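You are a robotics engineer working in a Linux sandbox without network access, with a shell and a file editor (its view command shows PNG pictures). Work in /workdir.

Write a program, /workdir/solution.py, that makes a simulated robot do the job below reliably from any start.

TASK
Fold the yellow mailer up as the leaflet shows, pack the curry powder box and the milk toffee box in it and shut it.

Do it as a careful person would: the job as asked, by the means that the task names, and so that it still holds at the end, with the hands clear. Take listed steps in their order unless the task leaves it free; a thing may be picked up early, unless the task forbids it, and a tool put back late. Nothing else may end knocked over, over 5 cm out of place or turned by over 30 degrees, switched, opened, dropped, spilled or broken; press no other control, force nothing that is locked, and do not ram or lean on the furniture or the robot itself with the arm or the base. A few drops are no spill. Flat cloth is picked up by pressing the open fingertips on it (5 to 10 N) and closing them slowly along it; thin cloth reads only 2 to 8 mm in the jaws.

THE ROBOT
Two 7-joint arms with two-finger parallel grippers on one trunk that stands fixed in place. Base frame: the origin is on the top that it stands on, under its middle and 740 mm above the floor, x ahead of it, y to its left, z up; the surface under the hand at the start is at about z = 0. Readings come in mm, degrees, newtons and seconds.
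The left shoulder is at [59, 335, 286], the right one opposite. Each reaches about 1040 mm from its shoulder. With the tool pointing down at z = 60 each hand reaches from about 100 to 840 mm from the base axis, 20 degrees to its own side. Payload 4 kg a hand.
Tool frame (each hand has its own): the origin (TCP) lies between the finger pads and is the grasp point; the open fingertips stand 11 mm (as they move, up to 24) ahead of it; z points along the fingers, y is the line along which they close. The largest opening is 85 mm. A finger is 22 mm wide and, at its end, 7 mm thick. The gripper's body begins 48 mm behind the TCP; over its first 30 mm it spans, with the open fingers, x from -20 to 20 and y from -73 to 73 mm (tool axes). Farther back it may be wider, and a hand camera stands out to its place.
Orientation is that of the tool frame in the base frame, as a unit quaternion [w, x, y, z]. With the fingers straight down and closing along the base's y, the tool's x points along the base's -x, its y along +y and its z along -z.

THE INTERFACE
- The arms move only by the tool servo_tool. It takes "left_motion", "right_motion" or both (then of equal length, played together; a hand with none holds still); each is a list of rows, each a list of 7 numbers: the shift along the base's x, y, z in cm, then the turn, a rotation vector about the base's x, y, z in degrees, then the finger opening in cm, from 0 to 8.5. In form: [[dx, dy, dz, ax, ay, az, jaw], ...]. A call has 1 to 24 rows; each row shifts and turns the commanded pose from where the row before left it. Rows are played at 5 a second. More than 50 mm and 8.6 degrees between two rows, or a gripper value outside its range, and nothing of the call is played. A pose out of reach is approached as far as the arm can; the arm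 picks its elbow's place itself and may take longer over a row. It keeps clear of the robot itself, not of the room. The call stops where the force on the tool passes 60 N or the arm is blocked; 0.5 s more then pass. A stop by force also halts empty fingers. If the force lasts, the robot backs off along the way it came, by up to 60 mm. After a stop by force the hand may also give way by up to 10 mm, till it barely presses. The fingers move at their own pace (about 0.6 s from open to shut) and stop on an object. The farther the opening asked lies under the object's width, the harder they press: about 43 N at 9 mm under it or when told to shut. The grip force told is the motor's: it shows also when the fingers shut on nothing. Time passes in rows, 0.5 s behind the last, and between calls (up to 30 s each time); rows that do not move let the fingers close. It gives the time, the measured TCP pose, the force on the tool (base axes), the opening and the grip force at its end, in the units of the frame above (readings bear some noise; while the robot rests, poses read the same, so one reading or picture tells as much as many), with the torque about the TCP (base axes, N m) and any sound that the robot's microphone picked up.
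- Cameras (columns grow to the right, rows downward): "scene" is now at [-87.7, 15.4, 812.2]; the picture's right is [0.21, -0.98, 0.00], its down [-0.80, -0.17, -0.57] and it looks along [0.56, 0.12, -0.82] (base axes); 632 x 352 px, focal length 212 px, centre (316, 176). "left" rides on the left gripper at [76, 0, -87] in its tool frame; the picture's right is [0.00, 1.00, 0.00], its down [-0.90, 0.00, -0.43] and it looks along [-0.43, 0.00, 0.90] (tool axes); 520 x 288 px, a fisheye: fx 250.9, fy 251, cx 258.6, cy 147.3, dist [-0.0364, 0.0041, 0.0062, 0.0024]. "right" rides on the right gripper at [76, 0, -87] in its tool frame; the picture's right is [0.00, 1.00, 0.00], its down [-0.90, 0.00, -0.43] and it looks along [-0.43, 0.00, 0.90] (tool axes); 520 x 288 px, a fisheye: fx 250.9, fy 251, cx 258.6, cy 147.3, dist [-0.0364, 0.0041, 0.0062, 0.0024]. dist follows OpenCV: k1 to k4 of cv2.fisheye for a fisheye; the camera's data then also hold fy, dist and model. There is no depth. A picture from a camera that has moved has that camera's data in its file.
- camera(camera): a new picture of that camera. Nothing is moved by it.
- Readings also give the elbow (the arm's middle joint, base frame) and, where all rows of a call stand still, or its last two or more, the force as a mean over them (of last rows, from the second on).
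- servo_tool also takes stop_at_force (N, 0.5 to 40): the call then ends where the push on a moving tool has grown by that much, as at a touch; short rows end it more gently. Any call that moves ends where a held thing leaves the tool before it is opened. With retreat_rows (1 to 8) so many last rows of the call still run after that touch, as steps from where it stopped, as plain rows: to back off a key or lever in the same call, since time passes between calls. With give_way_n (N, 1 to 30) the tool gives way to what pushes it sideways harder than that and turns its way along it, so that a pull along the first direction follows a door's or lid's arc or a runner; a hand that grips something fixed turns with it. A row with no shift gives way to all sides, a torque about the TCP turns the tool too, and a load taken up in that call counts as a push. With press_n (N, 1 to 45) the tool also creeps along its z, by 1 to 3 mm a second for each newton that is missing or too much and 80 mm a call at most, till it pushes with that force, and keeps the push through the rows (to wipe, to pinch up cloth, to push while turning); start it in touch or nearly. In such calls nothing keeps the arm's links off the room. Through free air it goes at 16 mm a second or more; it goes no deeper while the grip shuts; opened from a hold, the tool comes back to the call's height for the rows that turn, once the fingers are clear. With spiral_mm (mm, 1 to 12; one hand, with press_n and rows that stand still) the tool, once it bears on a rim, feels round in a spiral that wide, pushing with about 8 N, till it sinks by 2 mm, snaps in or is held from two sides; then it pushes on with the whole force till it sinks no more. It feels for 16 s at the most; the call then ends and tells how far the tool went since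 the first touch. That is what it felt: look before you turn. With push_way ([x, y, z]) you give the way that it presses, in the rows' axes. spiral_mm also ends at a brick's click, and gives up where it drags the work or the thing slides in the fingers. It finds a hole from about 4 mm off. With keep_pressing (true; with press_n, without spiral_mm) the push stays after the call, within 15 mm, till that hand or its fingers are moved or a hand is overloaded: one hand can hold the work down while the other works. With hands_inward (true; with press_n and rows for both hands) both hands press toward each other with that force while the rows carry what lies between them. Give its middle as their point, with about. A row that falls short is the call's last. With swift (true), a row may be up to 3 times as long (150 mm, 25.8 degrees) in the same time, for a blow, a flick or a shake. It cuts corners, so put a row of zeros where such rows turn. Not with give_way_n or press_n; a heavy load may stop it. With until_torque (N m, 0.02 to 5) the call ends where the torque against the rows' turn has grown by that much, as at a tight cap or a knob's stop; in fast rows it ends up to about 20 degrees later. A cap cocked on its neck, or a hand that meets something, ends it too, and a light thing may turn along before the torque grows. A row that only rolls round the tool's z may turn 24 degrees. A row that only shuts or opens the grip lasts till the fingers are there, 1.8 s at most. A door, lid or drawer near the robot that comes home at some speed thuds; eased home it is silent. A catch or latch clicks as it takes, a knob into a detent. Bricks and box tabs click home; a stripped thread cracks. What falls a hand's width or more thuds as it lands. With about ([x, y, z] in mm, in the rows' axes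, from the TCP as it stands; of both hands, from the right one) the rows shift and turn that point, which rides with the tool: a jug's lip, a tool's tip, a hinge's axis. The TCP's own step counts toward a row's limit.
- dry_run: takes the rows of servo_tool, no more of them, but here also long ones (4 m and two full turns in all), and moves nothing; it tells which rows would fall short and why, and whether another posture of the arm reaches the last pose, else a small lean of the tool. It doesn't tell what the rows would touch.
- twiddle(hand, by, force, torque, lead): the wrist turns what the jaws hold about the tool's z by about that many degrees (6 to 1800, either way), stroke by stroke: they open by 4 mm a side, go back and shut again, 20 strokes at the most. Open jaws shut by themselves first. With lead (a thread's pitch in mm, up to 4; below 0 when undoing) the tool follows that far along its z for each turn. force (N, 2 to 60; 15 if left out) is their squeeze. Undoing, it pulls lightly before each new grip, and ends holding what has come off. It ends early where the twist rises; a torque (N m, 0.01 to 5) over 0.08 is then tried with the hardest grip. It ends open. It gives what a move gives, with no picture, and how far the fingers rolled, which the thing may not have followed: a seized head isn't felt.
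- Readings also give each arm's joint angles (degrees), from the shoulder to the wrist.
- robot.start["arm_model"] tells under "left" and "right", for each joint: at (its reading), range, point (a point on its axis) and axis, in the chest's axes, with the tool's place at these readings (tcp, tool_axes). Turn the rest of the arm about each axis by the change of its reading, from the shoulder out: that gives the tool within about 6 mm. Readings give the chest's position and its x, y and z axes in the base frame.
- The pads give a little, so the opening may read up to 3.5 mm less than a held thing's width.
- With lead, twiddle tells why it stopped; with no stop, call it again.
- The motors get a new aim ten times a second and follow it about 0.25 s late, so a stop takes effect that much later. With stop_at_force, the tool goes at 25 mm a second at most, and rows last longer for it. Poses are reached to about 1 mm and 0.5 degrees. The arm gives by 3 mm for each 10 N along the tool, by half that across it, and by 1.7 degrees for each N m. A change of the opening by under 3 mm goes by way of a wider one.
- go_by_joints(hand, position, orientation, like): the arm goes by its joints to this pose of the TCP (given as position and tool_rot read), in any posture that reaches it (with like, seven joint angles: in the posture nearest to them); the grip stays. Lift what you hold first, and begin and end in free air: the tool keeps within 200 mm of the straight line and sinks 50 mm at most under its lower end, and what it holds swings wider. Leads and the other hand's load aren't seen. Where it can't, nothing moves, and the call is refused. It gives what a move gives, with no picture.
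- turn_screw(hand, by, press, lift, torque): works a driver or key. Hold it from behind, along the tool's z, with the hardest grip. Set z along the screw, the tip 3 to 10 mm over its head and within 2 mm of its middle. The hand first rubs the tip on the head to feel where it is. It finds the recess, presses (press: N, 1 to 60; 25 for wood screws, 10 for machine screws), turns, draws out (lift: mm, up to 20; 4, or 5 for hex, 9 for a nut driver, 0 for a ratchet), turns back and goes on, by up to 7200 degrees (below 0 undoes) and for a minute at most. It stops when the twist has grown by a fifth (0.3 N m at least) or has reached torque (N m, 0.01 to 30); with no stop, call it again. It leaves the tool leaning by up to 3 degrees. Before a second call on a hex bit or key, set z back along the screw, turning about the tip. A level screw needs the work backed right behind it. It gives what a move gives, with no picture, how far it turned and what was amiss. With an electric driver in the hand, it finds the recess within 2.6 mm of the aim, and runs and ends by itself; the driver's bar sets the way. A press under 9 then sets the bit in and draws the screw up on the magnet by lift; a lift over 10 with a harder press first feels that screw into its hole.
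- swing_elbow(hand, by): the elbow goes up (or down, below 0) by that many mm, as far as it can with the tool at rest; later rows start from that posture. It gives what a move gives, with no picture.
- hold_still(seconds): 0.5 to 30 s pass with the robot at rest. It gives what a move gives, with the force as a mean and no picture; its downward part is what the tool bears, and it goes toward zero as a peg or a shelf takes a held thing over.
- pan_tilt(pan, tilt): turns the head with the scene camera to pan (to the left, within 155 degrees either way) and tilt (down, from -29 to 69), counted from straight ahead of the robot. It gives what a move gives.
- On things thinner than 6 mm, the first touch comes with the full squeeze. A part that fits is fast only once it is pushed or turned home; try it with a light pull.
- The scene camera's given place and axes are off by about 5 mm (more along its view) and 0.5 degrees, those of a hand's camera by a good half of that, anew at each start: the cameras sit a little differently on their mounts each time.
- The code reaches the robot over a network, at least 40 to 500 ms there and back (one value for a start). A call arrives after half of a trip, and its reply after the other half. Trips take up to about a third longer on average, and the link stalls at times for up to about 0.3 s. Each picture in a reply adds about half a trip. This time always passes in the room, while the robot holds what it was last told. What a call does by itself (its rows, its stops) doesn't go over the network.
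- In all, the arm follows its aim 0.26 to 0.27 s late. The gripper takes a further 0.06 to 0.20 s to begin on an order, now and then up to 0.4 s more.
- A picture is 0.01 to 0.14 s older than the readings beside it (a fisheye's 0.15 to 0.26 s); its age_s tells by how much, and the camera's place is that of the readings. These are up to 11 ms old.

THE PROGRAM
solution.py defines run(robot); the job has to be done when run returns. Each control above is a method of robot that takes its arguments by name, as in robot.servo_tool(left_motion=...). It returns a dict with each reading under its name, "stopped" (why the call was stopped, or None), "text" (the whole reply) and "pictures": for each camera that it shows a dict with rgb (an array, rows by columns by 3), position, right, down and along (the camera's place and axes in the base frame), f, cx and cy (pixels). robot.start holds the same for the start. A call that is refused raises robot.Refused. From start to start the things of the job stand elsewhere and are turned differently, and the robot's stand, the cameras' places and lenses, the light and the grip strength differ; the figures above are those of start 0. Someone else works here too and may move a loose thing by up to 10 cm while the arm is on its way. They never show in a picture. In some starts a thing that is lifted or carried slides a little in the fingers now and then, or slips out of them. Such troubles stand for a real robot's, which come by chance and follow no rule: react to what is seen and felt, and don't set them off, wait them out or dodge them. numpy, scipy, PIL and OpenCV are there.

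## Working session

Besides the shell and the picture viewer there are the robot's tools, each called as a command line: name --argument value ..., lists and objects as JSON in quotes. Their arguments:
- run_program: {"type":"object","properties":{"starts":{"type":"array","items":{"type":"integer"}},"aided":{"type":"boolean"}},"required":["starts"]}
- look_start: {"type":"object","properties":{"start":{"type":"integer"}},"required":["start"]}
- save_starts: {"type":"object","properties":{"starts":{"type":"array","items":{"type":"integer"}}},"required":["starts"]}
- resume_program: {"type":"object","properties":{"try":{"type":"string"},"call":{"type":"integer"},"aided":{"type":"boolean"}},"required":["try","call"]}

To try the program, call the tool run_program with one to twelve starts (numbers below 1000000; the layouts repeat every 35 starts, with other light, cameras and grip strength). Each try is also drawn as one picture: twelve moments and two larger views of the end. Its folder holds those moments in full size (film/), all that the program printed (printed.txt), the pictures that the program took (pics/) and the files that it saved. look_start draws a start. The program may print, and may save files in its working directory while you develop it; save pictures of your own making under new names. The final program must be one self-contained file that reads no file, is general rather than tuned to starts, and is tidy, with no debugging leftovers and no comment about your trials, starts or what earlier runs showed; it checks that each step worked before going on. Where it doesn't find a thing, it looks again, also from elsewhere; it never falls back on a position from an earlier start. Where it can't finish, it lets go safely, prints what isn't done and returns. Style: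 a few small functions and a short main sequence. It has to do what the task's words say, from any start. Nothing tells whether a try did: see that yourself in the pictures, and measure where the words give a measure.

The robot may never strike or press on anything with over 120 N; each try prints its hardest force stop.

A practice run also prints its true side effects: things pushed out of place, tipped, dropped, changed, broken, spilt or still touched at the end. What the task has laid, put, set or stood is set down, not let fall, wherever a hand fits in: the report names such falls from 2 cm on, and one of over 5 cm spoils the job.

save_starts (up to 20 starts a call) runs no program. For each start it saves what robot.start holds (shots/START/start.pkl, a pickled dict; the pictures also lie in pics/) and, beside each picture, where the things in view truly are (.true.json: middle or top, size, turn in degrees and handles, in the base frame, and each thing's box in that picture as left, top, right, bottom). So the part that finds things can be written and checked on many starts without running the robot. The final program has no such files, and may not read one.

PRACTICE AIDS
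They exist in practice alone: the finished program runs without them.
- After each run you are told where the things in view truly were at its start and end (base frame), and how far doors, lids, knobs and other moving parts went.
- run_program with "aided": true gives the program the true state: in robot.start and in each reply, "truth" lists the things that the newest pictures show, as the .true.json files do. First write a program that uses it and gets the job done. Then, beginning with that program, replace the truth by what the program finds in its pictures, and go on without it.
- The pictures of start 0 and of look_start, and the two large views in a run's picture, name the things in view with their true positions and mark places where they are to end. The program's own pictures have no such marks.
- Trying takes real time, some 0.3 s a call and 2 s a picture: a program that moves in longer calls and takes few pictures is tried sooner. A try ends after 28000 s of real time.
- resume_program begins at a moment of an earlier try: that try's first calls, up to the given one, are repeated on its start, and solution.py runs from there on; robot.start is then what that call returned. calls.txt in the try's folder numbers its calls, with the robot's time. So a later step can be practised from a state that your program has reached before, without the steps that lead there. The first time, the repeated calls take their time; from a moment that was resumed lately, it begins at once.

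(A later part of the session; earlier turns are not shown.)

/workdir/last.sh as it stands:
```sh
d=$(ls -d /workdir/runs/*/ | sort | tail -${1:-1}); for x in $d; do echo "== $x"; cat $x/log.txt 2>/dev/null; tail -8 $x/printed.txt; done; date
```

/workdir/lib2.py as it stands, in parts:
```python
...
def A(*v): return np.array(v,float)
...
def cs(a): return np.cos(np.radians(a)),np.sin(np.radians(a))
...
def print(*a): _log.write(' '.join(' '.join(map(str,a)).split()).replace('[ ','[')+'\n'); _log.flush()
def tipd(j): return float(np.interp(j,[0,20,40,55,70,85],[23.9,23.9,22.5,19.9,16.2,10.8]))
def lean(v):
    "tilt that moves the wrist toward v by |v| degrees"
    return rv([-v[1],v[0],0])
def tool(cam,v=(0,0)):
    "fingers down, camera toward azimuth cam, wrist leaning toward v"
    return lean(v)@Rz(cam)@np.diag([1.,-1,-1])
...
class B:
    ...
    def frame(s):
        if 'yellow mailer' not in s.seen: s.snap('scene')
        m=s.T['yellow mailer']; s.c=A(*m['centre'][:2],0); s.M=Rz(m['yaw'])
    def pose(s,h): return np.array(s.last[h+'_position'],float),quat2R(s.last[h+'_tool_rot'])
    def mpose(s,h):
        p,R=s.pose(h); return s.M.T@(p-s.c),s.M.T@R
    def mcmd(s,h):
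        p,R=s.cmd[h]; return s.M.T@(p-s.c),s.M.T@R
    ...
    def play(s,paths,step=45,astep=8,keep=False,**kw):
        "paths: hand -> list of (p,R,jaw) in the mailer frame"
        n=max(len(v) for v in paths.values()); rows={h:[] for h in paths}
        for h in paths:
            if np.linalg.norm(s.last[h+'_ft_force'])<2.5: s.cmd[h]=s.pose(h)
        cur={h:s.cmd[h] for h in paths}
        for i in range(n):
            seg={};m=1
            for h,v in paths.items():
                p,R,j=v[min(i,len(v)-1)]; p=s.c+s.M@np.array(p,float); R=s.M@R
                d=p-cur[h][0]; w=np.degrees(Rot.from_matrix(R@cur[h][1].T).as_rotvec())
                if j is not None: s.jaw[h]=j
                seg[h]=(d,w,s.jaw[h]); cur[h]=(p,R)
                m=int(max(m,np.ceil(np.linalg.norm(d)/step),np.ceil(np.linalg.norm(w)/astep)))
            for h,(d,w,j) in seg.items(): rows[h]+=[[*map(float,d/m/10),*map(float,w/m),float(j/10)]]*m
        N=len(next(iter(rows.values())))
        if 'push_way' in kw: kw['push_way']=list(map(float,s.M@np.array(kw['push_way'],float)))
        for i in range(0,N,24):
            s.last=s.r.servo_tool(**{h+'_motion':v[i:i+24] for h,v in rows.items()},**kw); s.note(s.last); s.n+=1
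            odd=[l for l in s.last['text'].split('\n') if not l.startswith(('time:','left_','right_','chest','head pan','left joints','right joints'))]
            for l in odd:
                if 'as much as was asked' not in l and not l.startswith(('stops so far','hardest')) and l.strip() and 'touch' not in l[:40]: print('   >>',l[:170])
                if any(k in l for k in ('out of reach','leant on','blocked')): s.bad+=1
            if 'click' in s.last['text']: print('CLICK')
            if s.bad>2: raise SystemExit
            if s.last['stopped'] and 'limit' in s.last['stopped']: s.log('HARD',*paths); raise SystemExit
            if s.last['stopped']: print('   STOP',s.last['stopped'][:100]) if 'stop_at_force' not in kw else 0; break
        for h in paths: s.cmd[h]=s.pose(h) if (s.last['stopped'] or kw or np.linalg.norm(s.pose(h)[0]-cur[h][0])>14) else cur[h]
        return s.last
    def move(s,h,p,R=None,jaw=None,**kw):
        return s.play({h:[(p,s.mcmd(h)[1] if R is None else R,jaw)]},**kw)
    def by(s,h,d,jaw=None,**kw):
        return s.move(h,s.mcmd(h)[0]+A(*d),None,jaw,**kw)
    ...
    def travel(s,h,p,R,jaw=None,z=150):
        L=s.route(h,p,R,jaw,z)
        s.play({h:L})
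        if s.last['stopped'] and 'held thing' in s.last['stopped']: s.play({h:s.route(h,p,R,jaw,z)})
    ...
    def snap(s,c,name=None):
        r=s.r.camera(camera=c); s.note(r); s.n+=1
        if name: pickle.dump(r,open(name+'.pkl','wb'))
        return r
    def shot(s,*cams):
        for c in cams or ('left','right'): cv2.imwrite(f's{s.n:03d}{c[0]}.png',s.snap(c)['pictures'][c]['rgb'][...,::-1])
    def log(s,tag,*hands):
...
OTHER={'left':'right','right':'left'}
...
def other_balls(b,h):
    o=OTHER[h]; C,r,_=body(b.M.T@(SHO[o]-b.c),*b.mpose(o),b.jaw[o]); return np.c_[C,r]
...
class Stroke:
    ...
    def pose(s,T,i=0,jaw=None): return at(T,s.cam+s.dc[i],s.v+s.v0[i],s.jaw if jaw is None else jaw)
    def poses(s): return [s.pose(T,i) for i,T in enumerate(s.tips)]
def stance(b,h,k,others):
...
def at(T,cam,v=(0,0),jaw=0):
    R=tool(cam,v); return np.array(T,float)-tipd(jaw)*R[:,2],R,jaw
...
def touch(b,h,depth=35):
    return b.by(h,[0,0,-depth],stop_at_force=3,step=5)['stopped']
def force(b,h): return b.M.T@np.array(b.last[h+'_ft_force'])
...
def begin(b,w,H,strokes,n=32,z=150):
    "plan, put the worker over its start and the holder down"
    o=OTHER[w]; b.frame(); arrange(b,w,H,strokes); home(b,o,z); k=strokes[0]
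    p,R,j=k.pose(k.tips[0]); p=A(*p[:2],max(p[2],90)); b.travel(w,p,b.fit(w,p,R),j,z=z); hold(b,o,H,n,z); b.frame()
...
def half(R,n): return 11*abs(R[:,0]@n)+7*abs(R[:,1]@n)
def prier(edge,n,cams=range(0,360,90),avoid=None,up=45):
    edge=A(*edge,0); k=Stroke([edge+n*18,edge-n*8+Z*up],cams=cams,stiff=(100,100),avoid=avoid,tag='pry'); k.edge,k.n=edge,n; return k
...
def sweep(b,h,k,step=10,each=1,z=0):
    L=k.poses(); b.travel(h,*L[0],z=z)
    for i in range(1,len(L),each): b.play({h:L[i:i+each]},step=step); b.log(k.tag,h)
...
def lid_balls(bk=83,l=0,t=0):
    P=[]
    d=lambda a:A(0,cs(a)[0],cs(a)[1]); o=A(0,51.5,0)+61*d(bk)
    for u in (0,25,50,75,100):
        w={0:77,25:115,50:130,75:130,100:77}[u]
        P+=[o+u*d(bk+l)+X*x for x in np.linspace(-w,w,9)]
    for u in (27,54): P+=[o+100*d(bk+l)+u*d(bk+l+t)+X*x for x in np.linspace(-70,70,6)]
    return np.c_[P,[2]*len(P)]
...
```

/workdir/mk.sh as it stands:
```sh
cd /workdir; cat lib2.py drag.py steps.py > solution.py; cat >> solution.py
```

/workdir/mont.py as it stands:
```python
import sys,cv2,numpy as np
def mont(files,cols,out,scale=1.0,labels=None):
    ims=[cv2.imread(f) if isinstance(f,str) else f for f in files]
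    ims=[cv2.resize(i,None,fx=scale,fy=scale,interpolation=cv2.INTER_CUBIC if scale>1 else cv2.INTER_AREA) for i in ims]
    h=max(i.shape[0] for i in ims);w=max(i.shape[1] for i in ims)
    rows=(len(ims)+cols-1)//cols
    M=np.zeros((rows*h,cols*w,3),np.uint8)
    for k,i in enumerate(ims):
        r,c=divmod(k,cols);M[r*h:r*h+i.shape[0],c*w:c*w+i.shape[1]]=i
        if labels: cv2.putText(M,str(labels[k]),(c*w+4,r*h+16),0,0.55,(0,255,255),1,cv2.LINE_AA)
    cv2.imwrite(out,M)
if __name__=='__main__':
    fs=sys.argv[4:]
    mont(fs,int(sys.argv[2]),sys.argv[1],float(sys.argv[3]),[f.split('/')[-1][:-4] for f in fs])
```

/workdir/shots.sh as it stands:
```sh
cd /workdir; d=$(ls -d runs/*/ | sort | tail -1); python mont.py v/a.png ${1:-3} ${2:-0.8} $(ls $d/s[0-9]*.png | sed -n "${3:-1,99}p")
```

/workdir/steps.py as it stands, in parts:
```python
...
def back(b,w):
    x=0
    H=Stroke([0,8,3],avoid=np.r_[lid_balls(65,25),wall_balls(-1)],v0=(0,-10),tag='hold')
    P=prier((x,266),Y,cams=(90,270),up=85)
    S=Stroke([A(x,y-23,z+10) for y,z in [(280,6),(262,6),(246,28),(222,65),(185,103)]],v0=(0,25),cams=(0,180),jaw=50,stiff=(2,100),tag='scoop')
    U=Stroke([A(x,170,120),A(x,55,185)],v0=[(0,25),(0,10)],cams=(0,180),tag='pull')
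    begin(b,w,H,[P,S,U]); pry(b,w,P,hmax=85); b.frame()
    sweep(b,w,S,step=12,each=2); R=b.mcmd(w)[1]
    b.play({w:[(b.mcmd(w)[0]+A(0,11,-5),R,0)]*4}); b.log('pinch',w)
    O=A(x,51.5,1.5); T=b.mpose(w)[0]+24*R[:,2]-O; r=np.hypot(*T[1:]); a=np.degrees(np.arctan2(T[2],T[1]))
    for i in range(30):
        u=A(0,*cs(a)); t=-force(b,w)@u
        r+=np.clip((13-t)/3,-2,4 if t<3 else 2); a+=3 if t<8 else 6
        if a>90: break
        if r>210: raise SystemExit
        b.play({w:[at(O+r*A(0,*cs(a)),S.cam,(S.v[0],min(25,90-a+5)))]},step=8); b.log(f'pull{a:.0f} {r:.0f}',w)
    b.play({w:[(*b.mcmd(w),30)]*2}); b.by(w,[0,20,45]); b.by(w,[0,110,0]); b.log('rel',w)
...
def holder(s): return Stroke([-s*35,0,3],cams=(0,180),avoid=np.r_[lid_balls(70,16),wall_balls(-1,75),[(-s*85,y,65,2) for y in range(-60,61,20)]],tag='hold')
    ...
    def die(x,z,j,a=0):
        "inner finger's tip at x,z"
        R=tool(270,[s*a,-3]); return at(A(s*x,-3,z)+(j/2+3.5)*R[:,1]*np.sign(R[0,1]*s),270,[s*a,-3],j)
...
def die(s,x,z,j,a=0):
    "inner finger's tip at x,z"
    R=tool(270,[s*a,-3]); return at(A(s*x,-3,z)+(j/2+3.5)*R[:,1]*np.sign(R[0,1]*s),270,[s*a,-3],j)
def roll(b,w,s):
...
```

```bash
cd /workdir && ./last.sh | cut -c1-130 | grep -v "^st " | sed -n '/BACK/,$p' | head -70; ./shots.sh 3 0.8
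```

```text
ls: cannot access 'runs/047_start12//s[0-9]*.png': No such file or directory
Traceback (most recent call last):
  File "/workdir/mont.py", line 14, in <module>
    mont(fs,int(sys.argv[2]),sys.argv[1],float(sys.argv[3]),[f.split('/')[-1][:-4] for f in fs])
    ~~~~^^^^^^^^^^^^^^^^^^^^^^^^^^^^^^^^^^^^^^^^^^^^^^^^^^^^^^^^^^^^^^^^^^^^^^^^^^^^^^^^^^^^^^^^
  File "/workdir/mont.py", line 5, in mont
    h=max(i.shape[0] for i in ims);w=max(i.shape[1] for i in ims)
ValueError: max() iterable argument is empty
```

```bash
cd /workdir && ./last.sh | cut -c1-150 | tail -28
```

```text
37 pry L[25 -97 40] f[0 -5 2] | F=57
38 rel L[25 -118 46] f[0 0 0] | F=25
40 front L[24 -99 23] f[0 -3 -1] | F=47
41 front L[24 -70 47] f[-1 -3 -2] | F=83
42 front L[25 -33 46] f[0 -4 0] | F=121
43 front L[24 -19 37] f[0 -9 4] | F=139 rfe=-7 lfe=-7
44 front L[24 -16 33] f[1 -9 9] | F=144 rfe=-18 lfe=-18
45 rel L[25 -41 75] f[0 -1 0] | F=76 rfe=-6 lfe=-6
45 FRONT |
49 pinch L[0 -61 11] f[0 0 1] j2.7 | F=90 | m[1.7 -9.3 2. ] yaw-172
52 slid L[0 -51 82] f[0 0 0] j50.0 | F=74
[369. 402. -110.]
elbow right 21 [157.1, -72.9, 605.3] [70.3 40.5 20.6 100. -58. 35.3 -91.5]
st hold r cam 45 lean [30. 0.] bad 0 card=31
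st pry l cam 90 lean [0. 0.] bad 0
st scoop l cam 0 lean [0. 0.] bad 0
st pull l cam 0 lean [0. 0.] bad 0
59 hold R[52 9 6] f[14 0 32] | | m[-3.5 0.9 2. ] yaw-110
62 touch L[-1 284 0] f[0 -1 4] |
66 edge L[-2 277 0] f[-2 11 1] | | m[-1.9 -0.7 2. ] yaw-110
81 pry L[-2 249 87] f[-3 8 4] | Tk=11 Lid=30 | m[-2.5 -2. 2. ] yaw-110
82 rel L[0 269 92] f[0 1 0] | Tk=1 Lid=7 | m[-2.5 -2. 2. ] yaw-110
84 scoop L[0 163 114] f[-1 1 -1] j50.6 | Tk=5 Lid=33 B=17
85 pinch L[-1 171 105] f[0 0 0] j2.8 | Tk=11 Lid=37
96 pull98 169 L[0 47 170] f[1 2 -15] j3.3 | Tk=-11 ro=2 Lid=10 B=86 | m[-3.2 -0.1 4. ] yaw-109 tilt1
>> stopped in row 1 (right hand): the force on the tool passed its limit at 60 N (the readings are from after the stop); the commanded pose is now the
97 HARD L[-1 47 171] f[-1 1 0] j29.8 | Tk=0 Lid=22 B=72 | m[-3.8 -1.4 2. ] yaw-109
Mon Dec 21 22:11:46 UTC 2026
```

```bash
cd /workdir && sed -i "s/s.log('HARD',\*paths); raise SystemExit/s.log('HARD',*paths); s.bad+=1.5/" lib2.py && sed -i 's/begin(b,w,H,\[P,S,U\]); pry(b,w,P,hmax=85)/begin(b,w,H,[P,S,U],n=26); pry(b,w,P,hmax=85)/; s/r+=np.clip((13-t)\/3,-2,4 if t<3 else 2); a+=3 if t<8 else 6/r+=np.clip((10-t)\/3,-2,4 if t<3 else 2); a+=3 if t<6 else 6/' steps.py && ./mk.sh < run.txt
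```

```text
(no output)
```

run_program --starts '[12]' --aided true

```text
start 12: the program ran to its end; ended at 355 s after 196 calls; force stops 0; side effects: parcel is still touched; parcel left inner is still touched; picture: runs/048_start12/film.png
truly, at the start (base frame, mm): yellow mailer middle [466.0, 427.0, 2.0], turned -174.0 degrees; curry powder box middle [843.0, 416.0, 9.0], turned 21.0 degrees; yellow mailer inside top [466.0, 423.0, 3.0], turned -174.0 degrees; milk toffee box middle [213.0, 219.0, 9.0], turned -95.0 degrees; leaflet middle [530.0, 46.0, 133.0], turned 180.0 degrees; yellow mailer front wall middle [457.0, 509.0, 2.0], turned to 0.0 degrees (shut 90.0, open 0.0); yellow mailer right front ear middle [350.0, 496.0, 2.0], turned to -0.0 degrees (shut 90.0, open 0.0); yellow mailer right outer wall middle [348.0, 414.0, 2.0], turned to -0.0 degrees (shut 90.0, open 0.0); yellow mailer right wall top middle [314.0, 411.0, 2.0], turned to -0.0 degrees (shut 90.0, open 0.0); yellow mailer back wall middle [475.0, 346.0, 2.0], turned to -0.0 degrees (shut 90.0, open 0.0); yellow mailer right back ear middle [368.0, 336.0, 2.0], turned to 0.0 degrees (shut 90.0, open 0.0); yellow mailer right inner wall middle [281.0, 407.0, 2.0], turned to -0.0 degrees (shut 90.0, open 0.0); yellow mailer left front ear middle [564.0, 519.0, 2.0], turned to -0.0 degrees (shut 90.0, open 0.0); yellow mailer left outer wall middle [584.0, 440.0, 2.0], turned to -0.0 degrees (shut 90.0, open 0.0); yellow mailer left back ear middle [581.0, 359.0, 2.0], turned to 0.0 degrees (shut 90.0, open 0.0); yellow mailer left wall top middle [618.0, 444.0, 2.0], turned to -0.0 degrees (shut 90.0, open 0.0)
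truly, at the end (base frame, mm): yellow mailer middle [353.0, 347.0, 2.0], turned -108.0 degrees; curry powder box middle [843.0, 416.0, 9.0], turned 21.0 degrees; yellow mailer inside top [357.0, 346.0, 3.0], turned -108.0 degrees; milk toffee box middle [201.0, -60.0, 9.0], turned -95.0 degrees; yellow mailer left inner wall middle [409.0, 517.0, 22.0], turned to 35.2 degrees (shut 90.0, open 0.0); yellow mailer front wall middle [289.0, 368.0, 27.0], turned to 58.3 degrees (shut 90.0, open 0.0); yellow mailer back wall middle [419.0, 326.0, 26.0], turned to 53.9 degrees (shut 90.0, open 0.0); yellow mailer right front ear middle [281.0, 279.0, 38.0], turned to 83.8 degrees (shut 90.0, open 0.0); yellow mailer left wall top middle [401.0, 492.0, 2.0], turned to 6.5 degrees (shut 90.0, open 0.0); yellow mailer right back ear middle [373.0, 241.0, 37.0], turned to 63.7 degrees (shut 90.0, open 0.0); yellow mailer right outer wall middle [316.0, 234.0, 2.0], turned to 0.3 degrees (shut 90.0, open 0.0); yellow mailer left outer wall middle [391.0, 460.0, 1.0], turned to -0.2 degrees (shut 90.0, open 0.0); yellow mailer left front ear middle [335.0, 446.0, 38.0], turned to 82.7 degrees (shut 90.0, open 0.0); yellow mailer left back ear middle [428.0, 413.0, 38.0], turned to 86.7 degrees (shut 90.0, open 0.0); yellow mailer lid middle [454.0, 314.0, 97.0], turned to 14.8 degrees (shut 90.0, open 0.0); yellow mailer right wall top middle [305.0, 202.0, 2.0], turned to 0.2 degrees (shut 90.0, open 0.0)
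truly, parts that move: yellow mailer front wall turns from 90 (shut) to 0 (open) degrees: 0 at the start, 0 to 144 on the way, 58.3 at the end; yellow mailer right front ear turns from 90 (shut) to 0 (open) degrees: -0 at the start, -18.3 to 165.4 on the way, 83.8 at the end; yellow mailer right outer wall turns from 90 (shut) to 0 (open) degrees: -0 at the start, -0.1 to 2.1 on the way, 0.3 at the end; yellow mailer right wall top turns from 90 (shut) to 0 (open) degrees: -0 at the start, -0 to 1.2 on the way, 0.2 at the end; yellow mailer back wall turns from 90 (shut) to 0 (open) degrees: -0 at the start, -0 to 138.2 on the way, 53.9 at the end; yellow mailer right back ear turns from 90 (shut) to 0 (open) degrees: 0 at the start, -4 to 158.6 on the way, 63.7 at the end; yellow mailer right inner wall turns from 90 (shut) to 0 (open) degrees: -0 at the start, -0.1 to -0 on the way, -0.1 at the end; yellow mailer left front ear turns from 90 (shut) to 0 (open) degrees: -0 at the start, -18.3 to 162 on the way, 82.7 at the end
```

```bash
cd /workdir && ./last.sh | cut -c1-130 | grep -v "^st " | sed -n '/pull/,$p' | head -80; ./shots.sh 3 0.8 2>/dev/null
```

```text
95 pull95 167 L[0 56 168] f[-1 2 -10] j2.6 | Tk=-12 Lid=12 B=81 | m[-2.6 1.2 3. ] yaw-110 tilt1
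97 rel L[0 75 215] f[0 0 0] j30.1 | B=33 Tk=1 Lid=15 | m[-2.6 1.2 2. ] yaw-110
97 PULLED | | m[-2.6 1.2 2. ] yaw-110
103 hold R[117 -8 8] f[13 -1 32] | | m[-5.4 0.2 2. ] yaw-110
105 back L[35 279 100] f[1 -1 1] |
106 back L[34 251 14] f[1 -1 -1] |
107 back L[36 140 16] f[0 0 0] | Lid=18 B=50
108 back L[34 115 19] f[0 0 0] | B=60 Lid=20
109 back L[35 85 36] f[-1 1 0] | B=72 Lid=22
110 back L[34 76 45] f[0 1 0] | B=75
111 back L[35 60 49] f[0 3 -1] | ro=2 B=89 Lid=17 | m[-1.5 -1.6 5. ] yaw-109 tilt2
112 back L[35 43 49] f[0 3 -1] | B=108 | m[-1.2 -2.6 5. ] yaw-109 tilt2
113 back L[34 31 45] f[-2 3 2] | ro=0 B=119 | m[-2.1 -2.9 2. ] yaw-109
114 back L[35 24 41] f[-1 3 0] | B=128 | m[-2.1 -2.9 2. ] yaw-109
115 back L[35 19 37] f[-1 3 3] | B=135 | m[-2.1 -2.9 2. ] yaw-109
116 back L[35 17 35] f[0 3 6] | rbe=-4 B=138 lbe=-3 | m[-2.1 -2.9 2. ] yaw-109
118 rel L[35 145 58] f[0 -1 0] | rbe=-1 B=70 lbe=-1 | m[-2.1 -2.9 2. ] yaw-109
118 BACK | | m[-2.1 -2.9 2. ] yaw-109
128 hold L[-35 0 5] f[2 -4 22] |
130 earF R[59 -46 28] f[1 0 0] | rfe=165 F=56 B=68 | m[-2.9 2.2 2. ] yaw-108
132 rel R[58 -18 87] f[0 0 0] | F=58 rfe=84 | m[-2.9 2.2 2. ] yaw-108
136 earB R[59 48 26] f[1 -1 1] | rbe=159 B=52
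>> right hand out of reach, approached as far as the arm can: row 2 (row 2: the arm would meet the other arm; short by 15.0 mm and
138 rel R[63 33 60] f[0 0 0] | rbe=83
145 pinch L[-20 -62 12] f[-1 0 4] j2.6 | F=90 B=56 rbe=63 Lid=15 | m[1.2 -10.1 2. ] yaw-108
148 slid L[-20 -51 82] f[0 1 0] j50.0 | F=74
[356. 367. -108.]
155 hold R[30 0 6] f[7 0 23] | | m[-3.2 0. 2. ] yaw-108
157 earF L[-58 -45 28] f[-1 1 0] | lfe=162 F=56 | m[5.4 2.8 2. ] yaw-108
159 rel L[-58 -21 88] f[0 1 1] | F=58 lfe=84 | m[5.4 2.8 2. ] yaw-108
163 earB L[-58 47 24] f[1 0 0] | lbe=162 B=53
165 rel L[-66 33 75] f[0 1 0] | lbe=88
166 EARS |
171 touch L[-233 -26 1] f[0 0 0] |
175 edge L[-227 -25 2] f[-5 0 0] |
191 pry L[-175 -25 80] f[0 1 0] | li=-2 lt=6
192 rel L[-203 -25 88] f[0 0 0] |
195 scoop L[-182 -6 42] f[-21 -2 10] j53.6 | li=11 lt=18 | m[2.2 -0.3 2. ] yaw-108
196 pinch L[-182 -5 43] f[-23 0 19] | li=35 lt=7 | m[19.6 1.1 2. ] yaw-108
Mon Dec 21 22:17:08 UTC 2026
```

```bash
cd /workdir && cat >> steps.py <<'E'
def pry2(b,h,k,N=8,hmax=16,r=65):
    n=k.n; p,R,_=k.pose(k.edge); p=p+n*(half(R,n)+7)
    b.travel(h,p+Z*8,R,0,z=0); t=touch(b,h,11); b.by(h,Z*np.clip((force(b,h)[2]-4)/4,-1.2,2)) if t or force(b,h)[2]>2 else b.move(h,p+Z*0.8); b.log('touch',h)
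    z0=b.mpose(h)[0][2]
    b.by(h,-n*4,step=3)
    for i in range(8):
        f=force(b,h)@n-0.4*force(b,h)[2]
        if f>N*.8: break
        b.by(h,-n*np.clip((N-f)/2.4,0.7,3.5))
    b.log('edge',h); a=0
    for i in range(24):
        c,s=cs(a); u=n*c+Z*s; f=force(b,h); up=b.mpose(h)[0][2]-z0
        if up>hmax: break
        b.by(h,(Z*c-n*s)*6-u*np.clip((N-f@u)/3,-2,3)*(i>0)); b.log('up',h)
        a=np.degrees(np.arcsin((b.mpose(h)[0][2]-z0+3)/r))
def side_strokes(s):
    lid=lid_balls(55,15); m=A(s,1,1)
    P=prier((s*215,-25),s*X,cams=(0,180),up=60,avoid=lid); P.tips[1]=A(s*155,-25,40)
    an=A(0,15,30,45,60,75,88,96)
    U=Stroke([A(88.3+61.1*cs(a)[0]+3.8*(1-a/90),-5,35+61.1*cs(a)[1])*m for a in an],cams=(270,),stiff=(100,100),avoid=lid,tag='raise')
    D=Stroke([A(s*105,-3,60),A(s*74,-3,26)],v0=[(s*15,0),(0,0)],jaw=40,cams=(270,),stiff=(100,100),tag='die')
    return P,U,D
def raise_side(b,w,s,new=True):
    P,U,D=side_strokes(s); o=OTHER[w]
    if new: begin(b,w,holder(s),[P,U,D],z=110,n=24)
    else:
        b.frame()
        for k in (P,U,D): stance(b,w,k,other_balls(b,w)); print(k.txt)
        p,R,j=P.pose(P.tips[0]); b.travel(w,A(*p[:2],90),R,0,z=100)
    pry2(b,w,P)
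    for x,z in [(205,20),(190,24),(170,30),(155,42)]: b.play({w:[P.pose(A(s*x,-25,z))]},step=8); b.log('plough',w)
    b.play({w:[P.pose(A(s*195,-25,50)),P.pose(A(s*200,-25,80))]}); b.log('rel',w); b.frame()
    L=U.poses(); b.travel(w,*U.pose(U.tips[0]+A(s*15,0,50),jaw=60),z=0); b.play({w:[U.pose(U.tips[0]+A(s*15,0,0),jaw=60)]}); b.log('astride',w)
    b.play({w:[U.pose(U.tips[0],jaw=30)]+L[:1]*4}); b.log('pinch',w)
    if b.last[w+'_opening']<2: raise SystemExit
    for i in range(0,8,2): b.play({w:L[i:i+2]},step=10); b.log('raise',w)
    b.play({w:L[5:4:-1]}); b.play({w:[(*b.mcmd(w),30)]*3}); b.by(w,Z*40); b.log('RAISED',w)
E
cat > run2.txt <<'E'
def run(robot):
    b=B(robot); b.jaw={'left':0,'right':0}; b.snap('scene'); b.frame(); b.log('START')
    raise_side(b,'left',-1,False); roll(b,'left',-1)
E
./mk.sh < run2.txt; sed -n '165,168p' runs/048_start12/calls.txt
```

```text
165 306.7 s servo_tool
166 307.8 s servo_tool
167 313.3 s servo_tool
168 317.4 s servo_tool
```

resume_program --try "048_start12" --call 166 --aided true

```text
start 12: the program ran to its end; ended at 346 s after 22 calls; force stops 1, the hardest at 60 N; side effects: parcel is still touched; picture: runs/049_start12/film.png
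truly, at the start (base frame, mm): yellow mailer middle [466.0, 427.0, 2.0], turned -174.0 degrees; curry powder box middle [843.0, 416.0, 9.0], turned 21.0 degrees; yellow mailer inside top [466.0, 423.0, 3.0], turned -174.0 degrees; milk toffee box middle [213.0, 219.0, 9.0], turned -95.0 degrees; leaflet middle [530.0, 46.0, 133.0], turned 180.0 degrees; yellow mailer front wall middle [457.0, 509.0, 2.0], turned to 0.0 degrees (shut 90.0, open 0.0); yellow mailer right front ear middle [350.0, 496.0, 2.0], turned to -0.0 degrees (shut 90.0, open 0.0); yellow mailer right outer wall middle [348.0, 414.0, 2.0], turned to -0.0 degrees (shut 90.0, open 0.0); yellow mailer right wall top middle [314.0, 411.0, 2.0], turned to -0.0 degrees (shut 90.0, open 0.0); yellow mailer back wall middle [475.0, 346.0, 2.0], turned to -0.0 degrees (shut 90.0, open 0.0); yellow mailer right back ear middle [368.0, 336.0, 2.0], turned to 0.0 degrees (shut 90.0, open 0.0); yellow mailer right inner wall middle [281.0, 407.0, 2.0], turned to -0.0 degrees (shut 90.0, open 0.0); yellow mailer left front ear middle [564.0, 519.0, 2.0], turned to -0.0 degrees (shut 90.0, open 0.0); yellow mailer left outer wall middle [584.0, 440.0, 2.0], turned to -0.0 degrees (shut 90.0, open 0.0); yellow mailer left back ear middle [581.0, 359.0, 2.0], turned to 0.0 degrees (shut 90.0, open 0.0); yellow mailer left wall top middle [618.0, 444.0, 2.0], turned to -0.0 degrees (shut 90.0, open 0.0)
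truly, at the end (base frame, mm): yellow mailer middle [352.0, 325.0, 2.0], turned -108.0 degrees; curry powder box middle [843.0, 416.0, 9.0], turned 21.0 degrees; yellow mailer inside top [356.0, 324.0, 3.0], turned -108.0 degrees; milk toffee box middle [201.0, -59.0, 9.0], turned -95.0 degrees; yellow mailer left inner wall middle [408.0, 498.0, 17.0], turned to 29.9 degrees (shut 90.0, open 0.0); yellow mailer left wall top middle [399.0, 471.0, 2.0], turned to 0.8 degrees (shut 90.0, open 0.0); yellow mailer front wall middle [288.0, 346.0, 27.0], turned to 58.0 degrees (shut 90.0, open 0.0); yellow mailer left outer wall middle [389.0, 439.0, 2.0], turned to 0.1 degrees (shut 90.0, open 0.0); yellow mailer back wall middle [418.0, 304.0, 26.0], turned to 53.5 degrees (shut 90.0, open 0.0); yellow mailer left front ear middle [334.0, 425.0, 38.0], turned to 79.0 degrees (shut 90.0, open 0.0); yellow mailer left back ear middle [428.0, 395.0, 38.0], turned to 78.9 degrees (shut 90.0, open 0.0); yellow mailer right front ear middle [279.0, 255.0, 38.0], turned to 80.1 degrees (shut 90.0, open 0.0); yellow mailer right back ear middle [373.0, 224.0, 38.0], turned to 77.0 degrees (shut 90.0, open 0.0); yellow mailer right outer wall middle [316.0, 212.0, 2.0], turned to 0.4 degrees (shut 90.0, open 0.0); yellow mailer left lid wing middle [484.0, 387.0, 97.0], turned to 0.2 degrees (shut 90.0, open 0.0); yellow mailer lid middle [454.0, 292.0, 97.0], turned to 13.9 degrees (shut 90.0, open 0.0)
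truly, parts that move: yellow mailer front wall turns from 90 (shut) to 0 (open) degrees: 0 at the start, 0 to 144.4 on the way, 58 at the end; yellow mailer right front ear turns from 90 (shut) to 0 (open) degrees: -0 at the start, -19.3 to 159.4 on the way, 80.1 at the end; yellow mailer right outer wall turns from 90 (shut) to 0 (open) degrees: -0 at the start, -0.1 to 2.5 on the way, 0.4 at the end; yellow mailer right wall top turns from 90 (shut) to 0 (open) degrees: -0 at the start, -0.1 to 1.2 on the way, -0.1 at the end; yellow mailer back wall turns from 90 (shut) to 0 (open) degrees: -0 at the start, -0 to 137.2 on the way, 53.5 at the end; yellow mailer right back ear turns from 90 (shut) to 0 (open) degrees: 0 at the start, -2.7 to 153 on the way, 77 at the end; yellow mailer right inner wall turns from 90 (shut) to 0 (open) degrees: -0 at the start, -0 to -0 on the way, -0 at the end; yellow mailer left front ear turns from 90 (shut) to 0 (open) degrees: -0 at the start, -19.3 to 156.3 on the way, 79 at the end
```

```bash
cd /workdir && ./last.sh | cut -c1-130 | head -60; ./shots.sh 3 0.8 2>/dev/null
```

```text
== /workdir/runs/049_start12/
1 START | F=58 rfe=81 rbe=77 B=52 lbe=79 lfe=79
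st pry l cam 0 lean [0. 0.] bad 0
st raise l cam 270 lean [0. 0.] bad 0
st die l cam 270 lean [0. 0.] bad 0 other=34
6 touch L[-234 -24 0] f[-1 1 2] | Lid=14
10 edge L[-227 -24 0] f[-8 -1 0] |
11 up L[-226 -24 5] f[-7 1 0] | lo=2
12 up L[-226 -24 12] f[-7 -1 1] | li=3 lt=3
13 up L[-225 -24 18] f[-8 1 0] | li=6 lt=6
14 plough L[-221 -24 27] f[-20 -2 6] | li=14 lt=11 lo=-0
15 plough L[-189 -24 24] f[-18 1 6] | lt=9 | m[31. 1.7 2. ] yaw-108
16 plough L[-178 -24 39] f[-30 -5 26] | li=43 lt=-0 | m[32. 2. 2.] yaw-108
17 plough L[-141 -26 35] f[0 0 0] | li=62 lt=11 lo=11 | m[32. 2. 2.] yaw-108
18 rel L[-198 -24 81] f[0 1 0] | li=30 lo=0 lt=1 | m[32. 2. 2.] yaw-108
21 astride L[-168 -4 35] f[0 1 0] j60.2 |
22 pinch L[-153 -5 36] f[0 0 0] |
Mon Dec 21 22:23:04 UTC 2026
```

```bash
cd /workdir && cat >> steps.py <<'E'
def chain(s,a,th,g=28):
    t=a+0.62*(th-a); P=A(88.3,1.5)+61.1*A(*cs(a))+6.6*A(*cs(t))+g*A(*cs(th)); return A(s*P[0],-5,P[1])
def side_strokes(s):
    lid=lid_balls(55,15); m=A(s,1,1)
    P=prier((s*215,-25),s*X,cams=(0,180),up=50,avoid=lid)
    S=Stroke(A((212,-5,16),(186,-5,16),(167,-5,34))*m,v0=(s*25,0),cams=(270,),jaw=50,stiff=(100,100),avoid=lid,tag='scoop')
    an=A(3,15,30,45,60,75,88,95); th=np.interp(an,[3,45,95],[65,80,98])
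    U=Stroke([chain(s,a,t) for a,t in zip(an,th)],v0=[(s*(90-t),0) for t in th],cams=(270,),stiff=(100,100),avoid=lid,tag='raise')
    D=Stroke([A(s*105,-3,60),A(s*74,-3,26)],v0=[(s*15,0),(0,0)],jaw=40,cams=(270,),stiff=(100,100),tag='die')
    return P,S,U,D
def raise_side(b,w,s,new=True):
    P,S,U,D=side_strokes(s); o=OTHER[w]
    if new: begin(b,w,holder(s),[P,S,U,D],z=110,n=24)
    else:
        b.frame()
        for k in (P,S,U,D): stance(b,w,k,other_balls(b,w)); print(k.txt)
        p,R,j=P.pose(P.tips[0]); b.travel(w,A(*p[:2],90),R,0,z=100)
    pry2(b,w,P,hmax=46,r=63); b.by(w,[s*35,0,6]); b.log('rel',w); b.frame(); sweep(b,w,S,z=50)
    b.play({w:[(*b.mcmd(w),0)]*4}); b.log('pinch',w)
    if b.last[w+'_opening']<2: raise SystemExit
    L=U.poses()
    for i in range(0,8,2): b.play({w:L[i:i+2]},step=10); b.log('raise',w)
    b.play({w:L[5:4:-1]}); b.play({w:[(*b.mcmd(w),30)]*3}); b.by(w,Z*40); b.log('RAISED',w)
E
./mk.sh < run2.txt
```

```text
(no output)
```

resume_program --try "048_start12" --call 166 --aided true

```text
start 12: the program ran to its end; ended at 379 s after 52 calls; force stops 0; side effects: parcel is still touched; parcel left inner is still touched; picture: runs/050_start12/film.png
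truly, at the start (base frame, mm): yellow mailer middle [466.0, 427.0, 2.0], turned -174.0 degrees; curry powder box middle [843.0, 416.0, 9.0], turned 21.0 degrees; yellow mailer inside top [466.0, 423.0, 3.0], turned -174.0 degrees; milk toffee box middle [213.0, 219.0, 9.0], turned -95.0 degrees; leaflet middle [530.0, 46.0, 133.0], turned 180.0 degrees; yellow mailer front wall middle [457.0, 509.0, 2.0], turned to 0.0 degrees (shut 90.0, open 0.0); yellow mailer right front ear middle [350.0, 496.0, 2.0], turned to -0.0 degrees (shut 90.0, open 0.0); yellow mailer right outer wall middle [348.0, 414.0, 2.0], turned to -0.0 degrees (shut 90.0, open 0.0); yellow mailer right wall top middle [314.0, 411.0, 2.0], turned to -0.0 degrees (shut 90.0, open 0.0); yellow mailer back wall middle [475.0, 346.0, 2.0], turned to -0.0 degrees (shut 90.0, open 0.0); yellow mailer right back ear middle [368.0, 336.0, 2.0], turned to 0.0 degrees (shut 90.0, open 0.0); yellow mailer right inner wall middle [281.0, 407.0, 2.0], turned to -0.0 degrees (shut 90.0, open 0.0); yellow mailer left front ear middle [564.0, 519.0, 2.0], turned to -0.0 degrees (shut 90.0, open 0.0); yellow mailer left outer wall middle [584.0, 440.0, 2.0], turned to -0.0 degrees (shut 90.0, open 0.0); yellow mailer left back ear middle [581.0, 359.0, 2.0], turned to 0.0 degrees (shut 90.0, open 0.0); yellow mailer left wall top middle [618.0, 444.0, 2.0], turned to -0.0 degrees (shut 90.0, open 0.0)
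truly, at the end (base frame, mm): yellow mailer middle [360.0, 358.0, 2.0], turned -109.0 degrees; curry powder box middle [843.0, 416.0, 9.0], turned 21.0 degrees; yellow mailer inside top [364.0, 357.0, 3.0], turned -109.0 degrees; milk toffee box middle [201.0, -59.0, 9.0], turned -95.0 degrees; yellow mailer left inner wall middle [381.0, 418.0, 94.0], turned to 21.8 degrees (shut 90.0, open 0.0); yellow mailer left wall top middle [386.0, 434.0, 65.0], turned to 2.3 degrees (shut 90.0, open 0.0); yellow mailer front wall middle [295.0, 380.0, 26.0], turned to 53.8 degrees (shut 90.0, open 0.0); yellow mailer right front ear middle [284.0, 290.0, 38.0], turned to 80.5 degrees (shut 90.0, open 0.0); yellow mailer right back ear middle [385.0, 255.0, 38.0], turned to 77.4 degrees (shut 90.0, open 0.0); yellow mailer back wall middle [430.0, 335.0, 23.0], turned to 45.4 degrees (shut 90.0, open 0.0); yellow mailer left outer wall middle [387.0, 438.0, 32.0], turned to 97.6 degrees (shut 90.0, open 0.0); yellow mailer right outer wall middle [323.0, 245.0, 2.0], turned to 0.7 degrees (shut 90.0, open 0.0); yellow mailer left front ear middle [338.0, 450.0, 38.0], turned to 102.6 degrees (shut 90.0, open 0.0); yellow mailer left back ear middle [439.0, 417.0, 38.0], turned to 100.5 degrees (shut 90.0, open 0.0); yellow mailer right wall top middle [312.0, 213.0, 2.0], turned to 0.6 degrees (shut 90.0, open 0.0); yellow mailer left lid wing middle [506.0, 414.0, 88.0], turned to 0.2 degrees (shut 90.0, open 0.0)
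truly, parts that move: yellow mailer front wall turns from 90 (shut) to 0 (open) degrees: 0 at the start, 0 to 58.3 on the way, 53.8 at the end; yellow mailer right front ear turns from 90 (shut) to 0 (open) degrees: -0 at the start, -0 to 80.6 on the way, 80.5 at the end; yellow mailer right outer wall turns from 90 (shut) to 0 (open) degrees: -0 at the start, -0 to 3.2 on the way, 0.7 at the end; yellow mailer right wall top turns from 90 (shut) to 0 (open) degrees: -0 at the start, -0 to 0.7 on the way, 0.6 at the end; yellow mailer back wall turns from 90 (shut) to 0 (open) degrees: -0 at the start, -0 to 52.7 on the way, 45.4 at the end; yellow mailer right back ear turns from 90 (shut) to 0 (open) degrees: 0 at the start, 0 to 77.4 on the way, 77.4 at the end; yellow mailer right inner wall turns from 90 (shut) to 0 (open) degrees: -0 at the start, -0 to -0 on the way, -0 at the end; yellow mailer left front ear turns from 90 (shut) to 0 (open) degrees: -0 at the start, -0 to 156.5 on the way, 102.6 at the end
```

```bash
cd /workdir && ./last.sh | cut -c1-130 | grep -v "^st "| head -60; ./shots.sh 3 0.8 2>/dev/null
```

```text
== /workdir/runs/050_start12/
1 START | F=58 rfe=81 rbe=77 B=52 lbe=79 lfe=79
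6 touch L[-233 -24 0] f[0 2 2] | Lid=14
10 edge L[-226 -23 0] f[-7 -1 2] |
11 up L[-226 -23 5] f[-7 0 0] | lo=2
12 up L[-226 -23 11] f[-8 1 1] | li=3 lt=3
13 up L[-224 -23 18] f[-7 0 0] | li=6 lt=6
14 up L[-222 -23 23] f[-8 -1 2] | li=11 lt=11 lo=-0
15 up L[-220 -23 29] f[-8 -2 4] | li=14 lt=14
16 up L[-217 -23 35] f[-9 -1 3] | li=19
17 up L[-213 -23 40] f[-8 -2 3] | li=25
18 up L[-207 -23 43] f[-3 0 2] | li=35
19 up L[-199 -24 45] f[-3 -1 1] | li=45
20 up L[-193 -24 47] f[-1 0 1] | li=49 lo=4
21 rel L[-227 -22 54] f[0 -1 -1] | li=21 lt=0 lo=0
24 scoop L[-187 -5 15] f[0 0 0] j50.3 |
25 scoop L[-166 -6 34] f[-1 0 0] j50.8 | li=32 lt=6 lo=6
26 pinch L[-165 -5 32] f[2 -1 0] j2.9 | li=45 lt=11 lo=9
27 raise L[-160 -5 46] f[4 0 -3] j3.1 | li=39 lt=9 lo=22 | m[-1.9 -0.6 2. ] yaw-108
28 raise L[-137 -6 75] f[5 -1 -8] j3.1 | li=25 lt=4 lo=51 | m[-2.9 -0.9 2. ] yaw-108
29 raise L[-105 -4 95] f[0 -2 -8] j3.1 | li=13 lt=-1 lo=76 lfe=81 ro=3 | m[-4.1 -0.3 5. ] yaw-109 tilt2
30 raise L[-80 -5 97] f[-2 -1 -7] j3.1 | li=4 lt=-3 lo=95 lfe=99 lbe=98 | m[-4.1 -0.3 6. ] yaw-109 tilt3
33 RAISED L[-104 -4 135] f[0 1 0] j30.2 | ro=1 li=20 lt=1 lfe=79 lbe=79 | m[-3.2 0. 2. ] yaw-109
35 over L[-142 -4 76] f[0 0 -1] j62.1 | li=22 lo=75
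36 over L[-118 -2 68] f[-2 0 0] j62.1 | lt=4 li=24 lo=92 lfe=93 lbe=93
37 over L[-107 -3 56] f[-2 0 3] j62.1 | lo=104 li=21 lfe=121 lbe=114
38 over L[-104 -2 48] f[2 -1 11] j63.3 | lt=2 lo=111 lfe=147 lbe=136 B=50
39 over L[-90 -2 48] f[-2 0 0] j49.2 | F=56
40 over L[-77 -3 50] f[-4 -1 0] j37.5 | lt=5 lo=115 lfe=150 lbe=138 B=48
41 over L[-78 -2 45] f[-3 -1 4] j38.6 | lo=117 lfe=155 lbe=142 F=53
42 over L[-78 -2 29] f[-3 1 9] j38.7 | lo=124 lt=8 li=33 lfe=156 lbe=154 F=41 B=40
44 shut L[-83 -3 27] f[-3 0 4] j21.3 | lt=2 li=21 lfe=148 lbe=146 F=38 B=37
45 shut L[-87 -3 27] f[-3 -1 2] j13.4 | lo=119 lfe=141 lbe=138
46 shut L[-87 -3 27] f[-2 0 2] j9.0 | lfe=139 lbe=135 F=40
47 shut L[-87 -3 26] f[-3 0 2] | lo=114 lfe=131 lbe=127 F=42
50 open L[-88 -3 27] f[-5 -1 -1] j30.5 | lo=124 lfe=152 lbe=148 F=40
51 SIDE L[-87 -1 96] f[0 -1 0] j29.7 | F=54 B=45 lo=98 lfe=103 lbe=101
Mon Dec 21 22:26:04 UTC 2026
```

```bash
cd /workdir && cat >> steps.py <<'E'
def roll(b,w,s):
    b.play({w:[die(s,150,145,55,25),die(s,180,125,55,25),die(s,180,100,55,25)]}); b.frame()
    for q in [(110,106,55,25),(72,109,55,25),(58,98,55,25),(51,83,55,25),(50,72,50,25),(52,62,42,20),(53,52,38,14),(54,42,36,7),(54,26,36,0)]:
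        b.play({w:[die(s,*q)]},step=8); b.log('over',w)
        if np.linalg.norm(force(b,w))>18: b.shot(); raise SystemExit
    b.shot(w)
    for J in ((28,20),(13,),(9,),(0,0,0)):
        b.play({w:[die(s,min(81.8-j/2,89-j),26,j) for j in J]}); b.log('shut',w)
    b.shot(w)
    for i in range(2): b.play({w:[die(s,66.8,26,30)]*2})
    b.log('open',w); b.by(w,Z*70); b.log('SIDE',w); b.shot(w)
E
sed -i 's/P=A(88.3,1.5)+61.1\*A(\*cs(a))/P=A(88.3,1.5)+(61.1-3*min(1,a\/40))*A(*cs(a))/' steps.py; ./mk.sh < run2.txt
```

```text
(no output)
```

resume_program --try "048_start12" --call 166 --aided true

```text
start 12: the program ran to its end; ended at 370 s after 44 calls; force stops 0; side effects: parcel is still touched; parcel left inner is still touched; picture: runs/051_start12/film.png
truly, at the start (base frame, mm): yellow mailer middle [466.0, 427.0, 2.0], turned -174.0 degrees; curry powder box middle [843.0, 416.0, 9.0], turned 21.0 degrees; yellow mailer inside top [466.0, 423.0, 3.0], turned -174.0 degrees; milk toffee box middle [213.0, 219.0, 9.0], turned -95.0 degrees; leaflet middle [530.0, 46.0, 133.0], turned 180.0 degrees; yellow mailer front wall middle [457.0, 509.0, 2.0], turned to 0.0 degrees (shut 90.0, open 0.0); yellow mailer right front ear middle [350.0, 496.0, 2.0], turned to -0.0 degrees (shut 90.0, open 0.0); yellow mailer right outer wall middle [348.0, 414.0, 2.0], turned to -0.0 degrees (shut 90.0, open 0.0); yellow mailer right wall top middle [314.0, 411.0, 2.0], turned to -0.0 degrees (shut 90.0, open 0.0); yellow mailer back wall middle [475.0, 346.0, 2.0], turned to -0.0 degrees (shut 90.0, open 0.0); yellow mailer right back ear middle [368.0, 336.0, 2.0], turned to 0.0 degrees (shut 90.0, open 0.0); yellow mailer right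 inner wall middle [281.0, 407.0, 2.0], turned to -0.0 degrees (shut 90.0, open 0.0); yellow mailer left front ear middle [564.0, 519.0, 2.0], turned to -0.0 degrees (shut 90.0, open 0.0); yellow mailer left outer wall middle [584.0, 440.0, 2.0], turned to -0.0 degrees (shut 90.0, open 0.0); yellow mailer left back ear middle [581.0, 359.0, 2.0], turned to 0.0 degrees (shut 90.0, open 0.0); yellow mailer left wall top middle [618.0, 444.0, 2.0], turned to -0.0 degrees (shut 90.0, open 0.0)
truly, at the end (base frame, mm): yellow mailer middle [360.0, 358.0, 2.0], turned -109.0 degrees; curry powder box middle [843.0, 416.0, 9.0], turned 21.0 degrees; yellow mailer inside top [364.0, 357.0, 3.0], turned -109.0 degrees; milk toffee box middle [201.0, -59.0, 9.0], turned -95.0 degrees; yellow mailer left inner wall middle [382.0, 421.0, 47.0], turned to 113.3 degrees (shut 90.0, open 0.0); yellow mailer left wall top middle [389.0, 442.0, 66.0], turned to 26.0 degrees (shut 90.0, open 0.0); yellow mailer left outer wall middle [389.0, 442.0, 32.0], turned to 88.6 degrees (shut 90.0, open 0.0); yellow mailer left front ear middle [343.0, 454.0, 38.0], turned to 88.6 degrees (shut 90.0, open 0.0); yellow mailer left back ear middle [436.0, 423.0, 38.0], turned to 88.4 degrees (shut 90.0, open 0.0); yellow mailer front wall middle [297.0, 379.0, 27.0], turned to 58.2 degrees (shut 90.0, open 0.0); yellow mailer right front ear middle [287.0, 289.0, 38.0], turned to 80.5 degrees (shut 90.0, open 0.0); yellow mailer right back ear middle [381.0, 256.0, 38.0], turned to 77.4 degrees (shut 90.0, open 0.0); yellow mailer back wall middle [427.0, 336.0, 26.0], turned to 53.1 degrees (shut 90.0, open 0.0); yellow mailer right outer wall middle [323.0, 245.0, 2.0], turned to 0.5 degrees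 (shut 90.0, open 0.0); yellow mailer left lid wing middle [494.0, 418.0, 96.0], turned to 0.2 degrees (shut 90.0, open 0.0); yellow mailer right wall top middle [312.0, 213.0, 2.0], turned to 0.5 degrees (shut 90.0, open 0.0)
truly, parts that move: yellow mailer front wall turns from 90 (shut) to 0 (open) degrees: 0 at the start, 0 to 58.2 on the way, 58.2 at the end; yellow mailer right front ear turns from 90 (shut) to 0 (open) degrees: -0 at the start, -0 to 80.6 on the way, 80.5 at the end; yellow mailer right outer wall turns from 90 (shut) to 0 (open) degrees: -0 at the start, -0 to 2.6 on the way, 0.5 at the end; yellow mailer right wall top turns from 90 (shut) to 0 (open) degrees: -0 at the start, -0 to 0.7 on the way, 0.5 at the end; yellow mailer back wall turns from 90 (shut) to 0 (open) degrees: -0 at the start, -0 to 53.1 on the way, 53.1 at the end; yellow mailer right back ear turns from 90 (shut) to 0 (open) degrees: 0 at the start, 0 to 77.4 on the way, 77.4 at the end; yellow mailer right inner wall turns from 90 (shut) to 0 (open) degrees: -0 at the start, -0 to -0 on the way, -0 at the end; yellow mailer left front ear turns from 90 (shut) to 0 (open) degrees: -0 at the start, -0 to 100.9 on the way, 88.6 at the end
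```

```bash
cd /workdir && ./last.sh | cut -c1-130 | grep -v "^st \| up "| head -60; ./shots.sh 3 0.8 2>/dev/null
```

```text
== /workdir/runs/051_start12/
1 START | F=58 rfe=81 rbe=77 B=52 lbe=79 lfe=79
6 touch L[-233 -25 0] f[0 0 2] | Lid=14
10 edge L[-226 -26 0] f[-8 1 0] |
20 rel L[-234 -28 49] f[0 0 0] | li=18 lt=0
23 scoop L[-186 -4 17] f[-1 0 -1] j50.4 |
24 scoop L[-167 -5 34] f[-1 0 1] j50.7 | li=30 lt=6 lo=6
25 pinch L[-163 -4 31] f[3 1 0] j3.1 | li=42 lt=12 lo=10
26 raise L[-158 -6 47] f[2 0 -2] j3.1 | li=35 lt=9 lo=25 | m[-1.9 -0.6 2. ] yaw-108
27 raise L[-134 -5 74] f[4 -1 -7] j3.2 | li=22 lt=4 lo=53 | m[-1.9 -0.6 2. ] yaw-108
28 raise L[-104 -5 91] f[-1 0 -8] j2.6 | li=12 lt=-0 lo=77 lfe=82 ro=2 | m[-2.9 -0.9 4. ] yaw-108 tilt2
29 raise L[-79 -5 93] f[-3 -2 -7] j3.0 | li=3 lt=-3 lo=96 lfe=101 lbe=99 | m[-2.9 -0.9 5. ] yaw-108 tilt2
32 RAISED L[-103 -5 131] f[1 -2 0] j29.9 | ro=0 li=18 lt=1 lfe=79 lbe=79 lo=45 | m[-2.9 -0.9 2. ] yaw-109
34 over L[-139 -1 94] f[0 -1 0] j55.2 | li=26 lt=5 lo=68
35 over L[-99 -3 96] f[0 0 1] j55.2 | li=24 lo=89 lfe=89 lbe=89
36 over L[-86 -3 84] f[0 1 1] j55.2 | li=35 lt=9 lo=92 lfe=94 lbe=93
37 over L[-79 -3 70] f[0 2 2] j55.2 | lt=14 li=51 lfe=96 lbe=95
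38 over L[-75 -3 60] f[0 1 2] j50.5 | li=70
39 over L[-75 -3 55] f[-1 0 2] j42.2 | li=90 lfe=92 lbe=92
40 over L[-75 -3 47] f[0 -1 2] j38.9 | lt=12 li=109 lo=90 lfe=89 lbe=90
41 over L[-73 -2 40] f[4 2 2] j36.6 | li=119
42 over L[-72 -1 33] f[8 1 23] j37.9 | li=117 lt=21
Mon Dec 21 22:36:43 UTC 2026
```

```bash
cd /workdir && cat >> steps.py <<'E'
def draw(b,h,s,cam=180,v=(0,0)):
    "press on both ears of side s and draw the walls upright"
    b.frame()
    for end in (30,40):
        p,R,j=at([s*90,2,80],cam,v,48); b.travel(h,p-Z*5,R,85,z=0); b.by(h,Z*-30,stop_at_force=4,step=5); b.log('land',h)
        p=b.mcmd(h)[0]-Z*1.5
        b.play({h:[(p+A(0,0,3*t**.5),R,85+t*(end-85)) for t in (.2,.4,.6,.8,1) for i in(0,1)]}); b.log('draw',h)
        if end>35: b.by(h,Z*-8,stop_at_force=8,step=4); b.log('press',h)
        b.by(h,Z*30); b.frame(); b.log('up',h)
E
cat > run2.txt <<'E'
def run(robot):
    b=B(robot); b.jaw={'left':0,'right':0}; b.snap('scene'); b.frame(); b.log('START')
    b.by('left',Z*20); draw(b,'left',-1); b.by('left',Z*20); raise_side(b,'left',-1,False); roll(b,'left',-1)
E
./mk.sh < run2.txt
```

```text
(no output)
```

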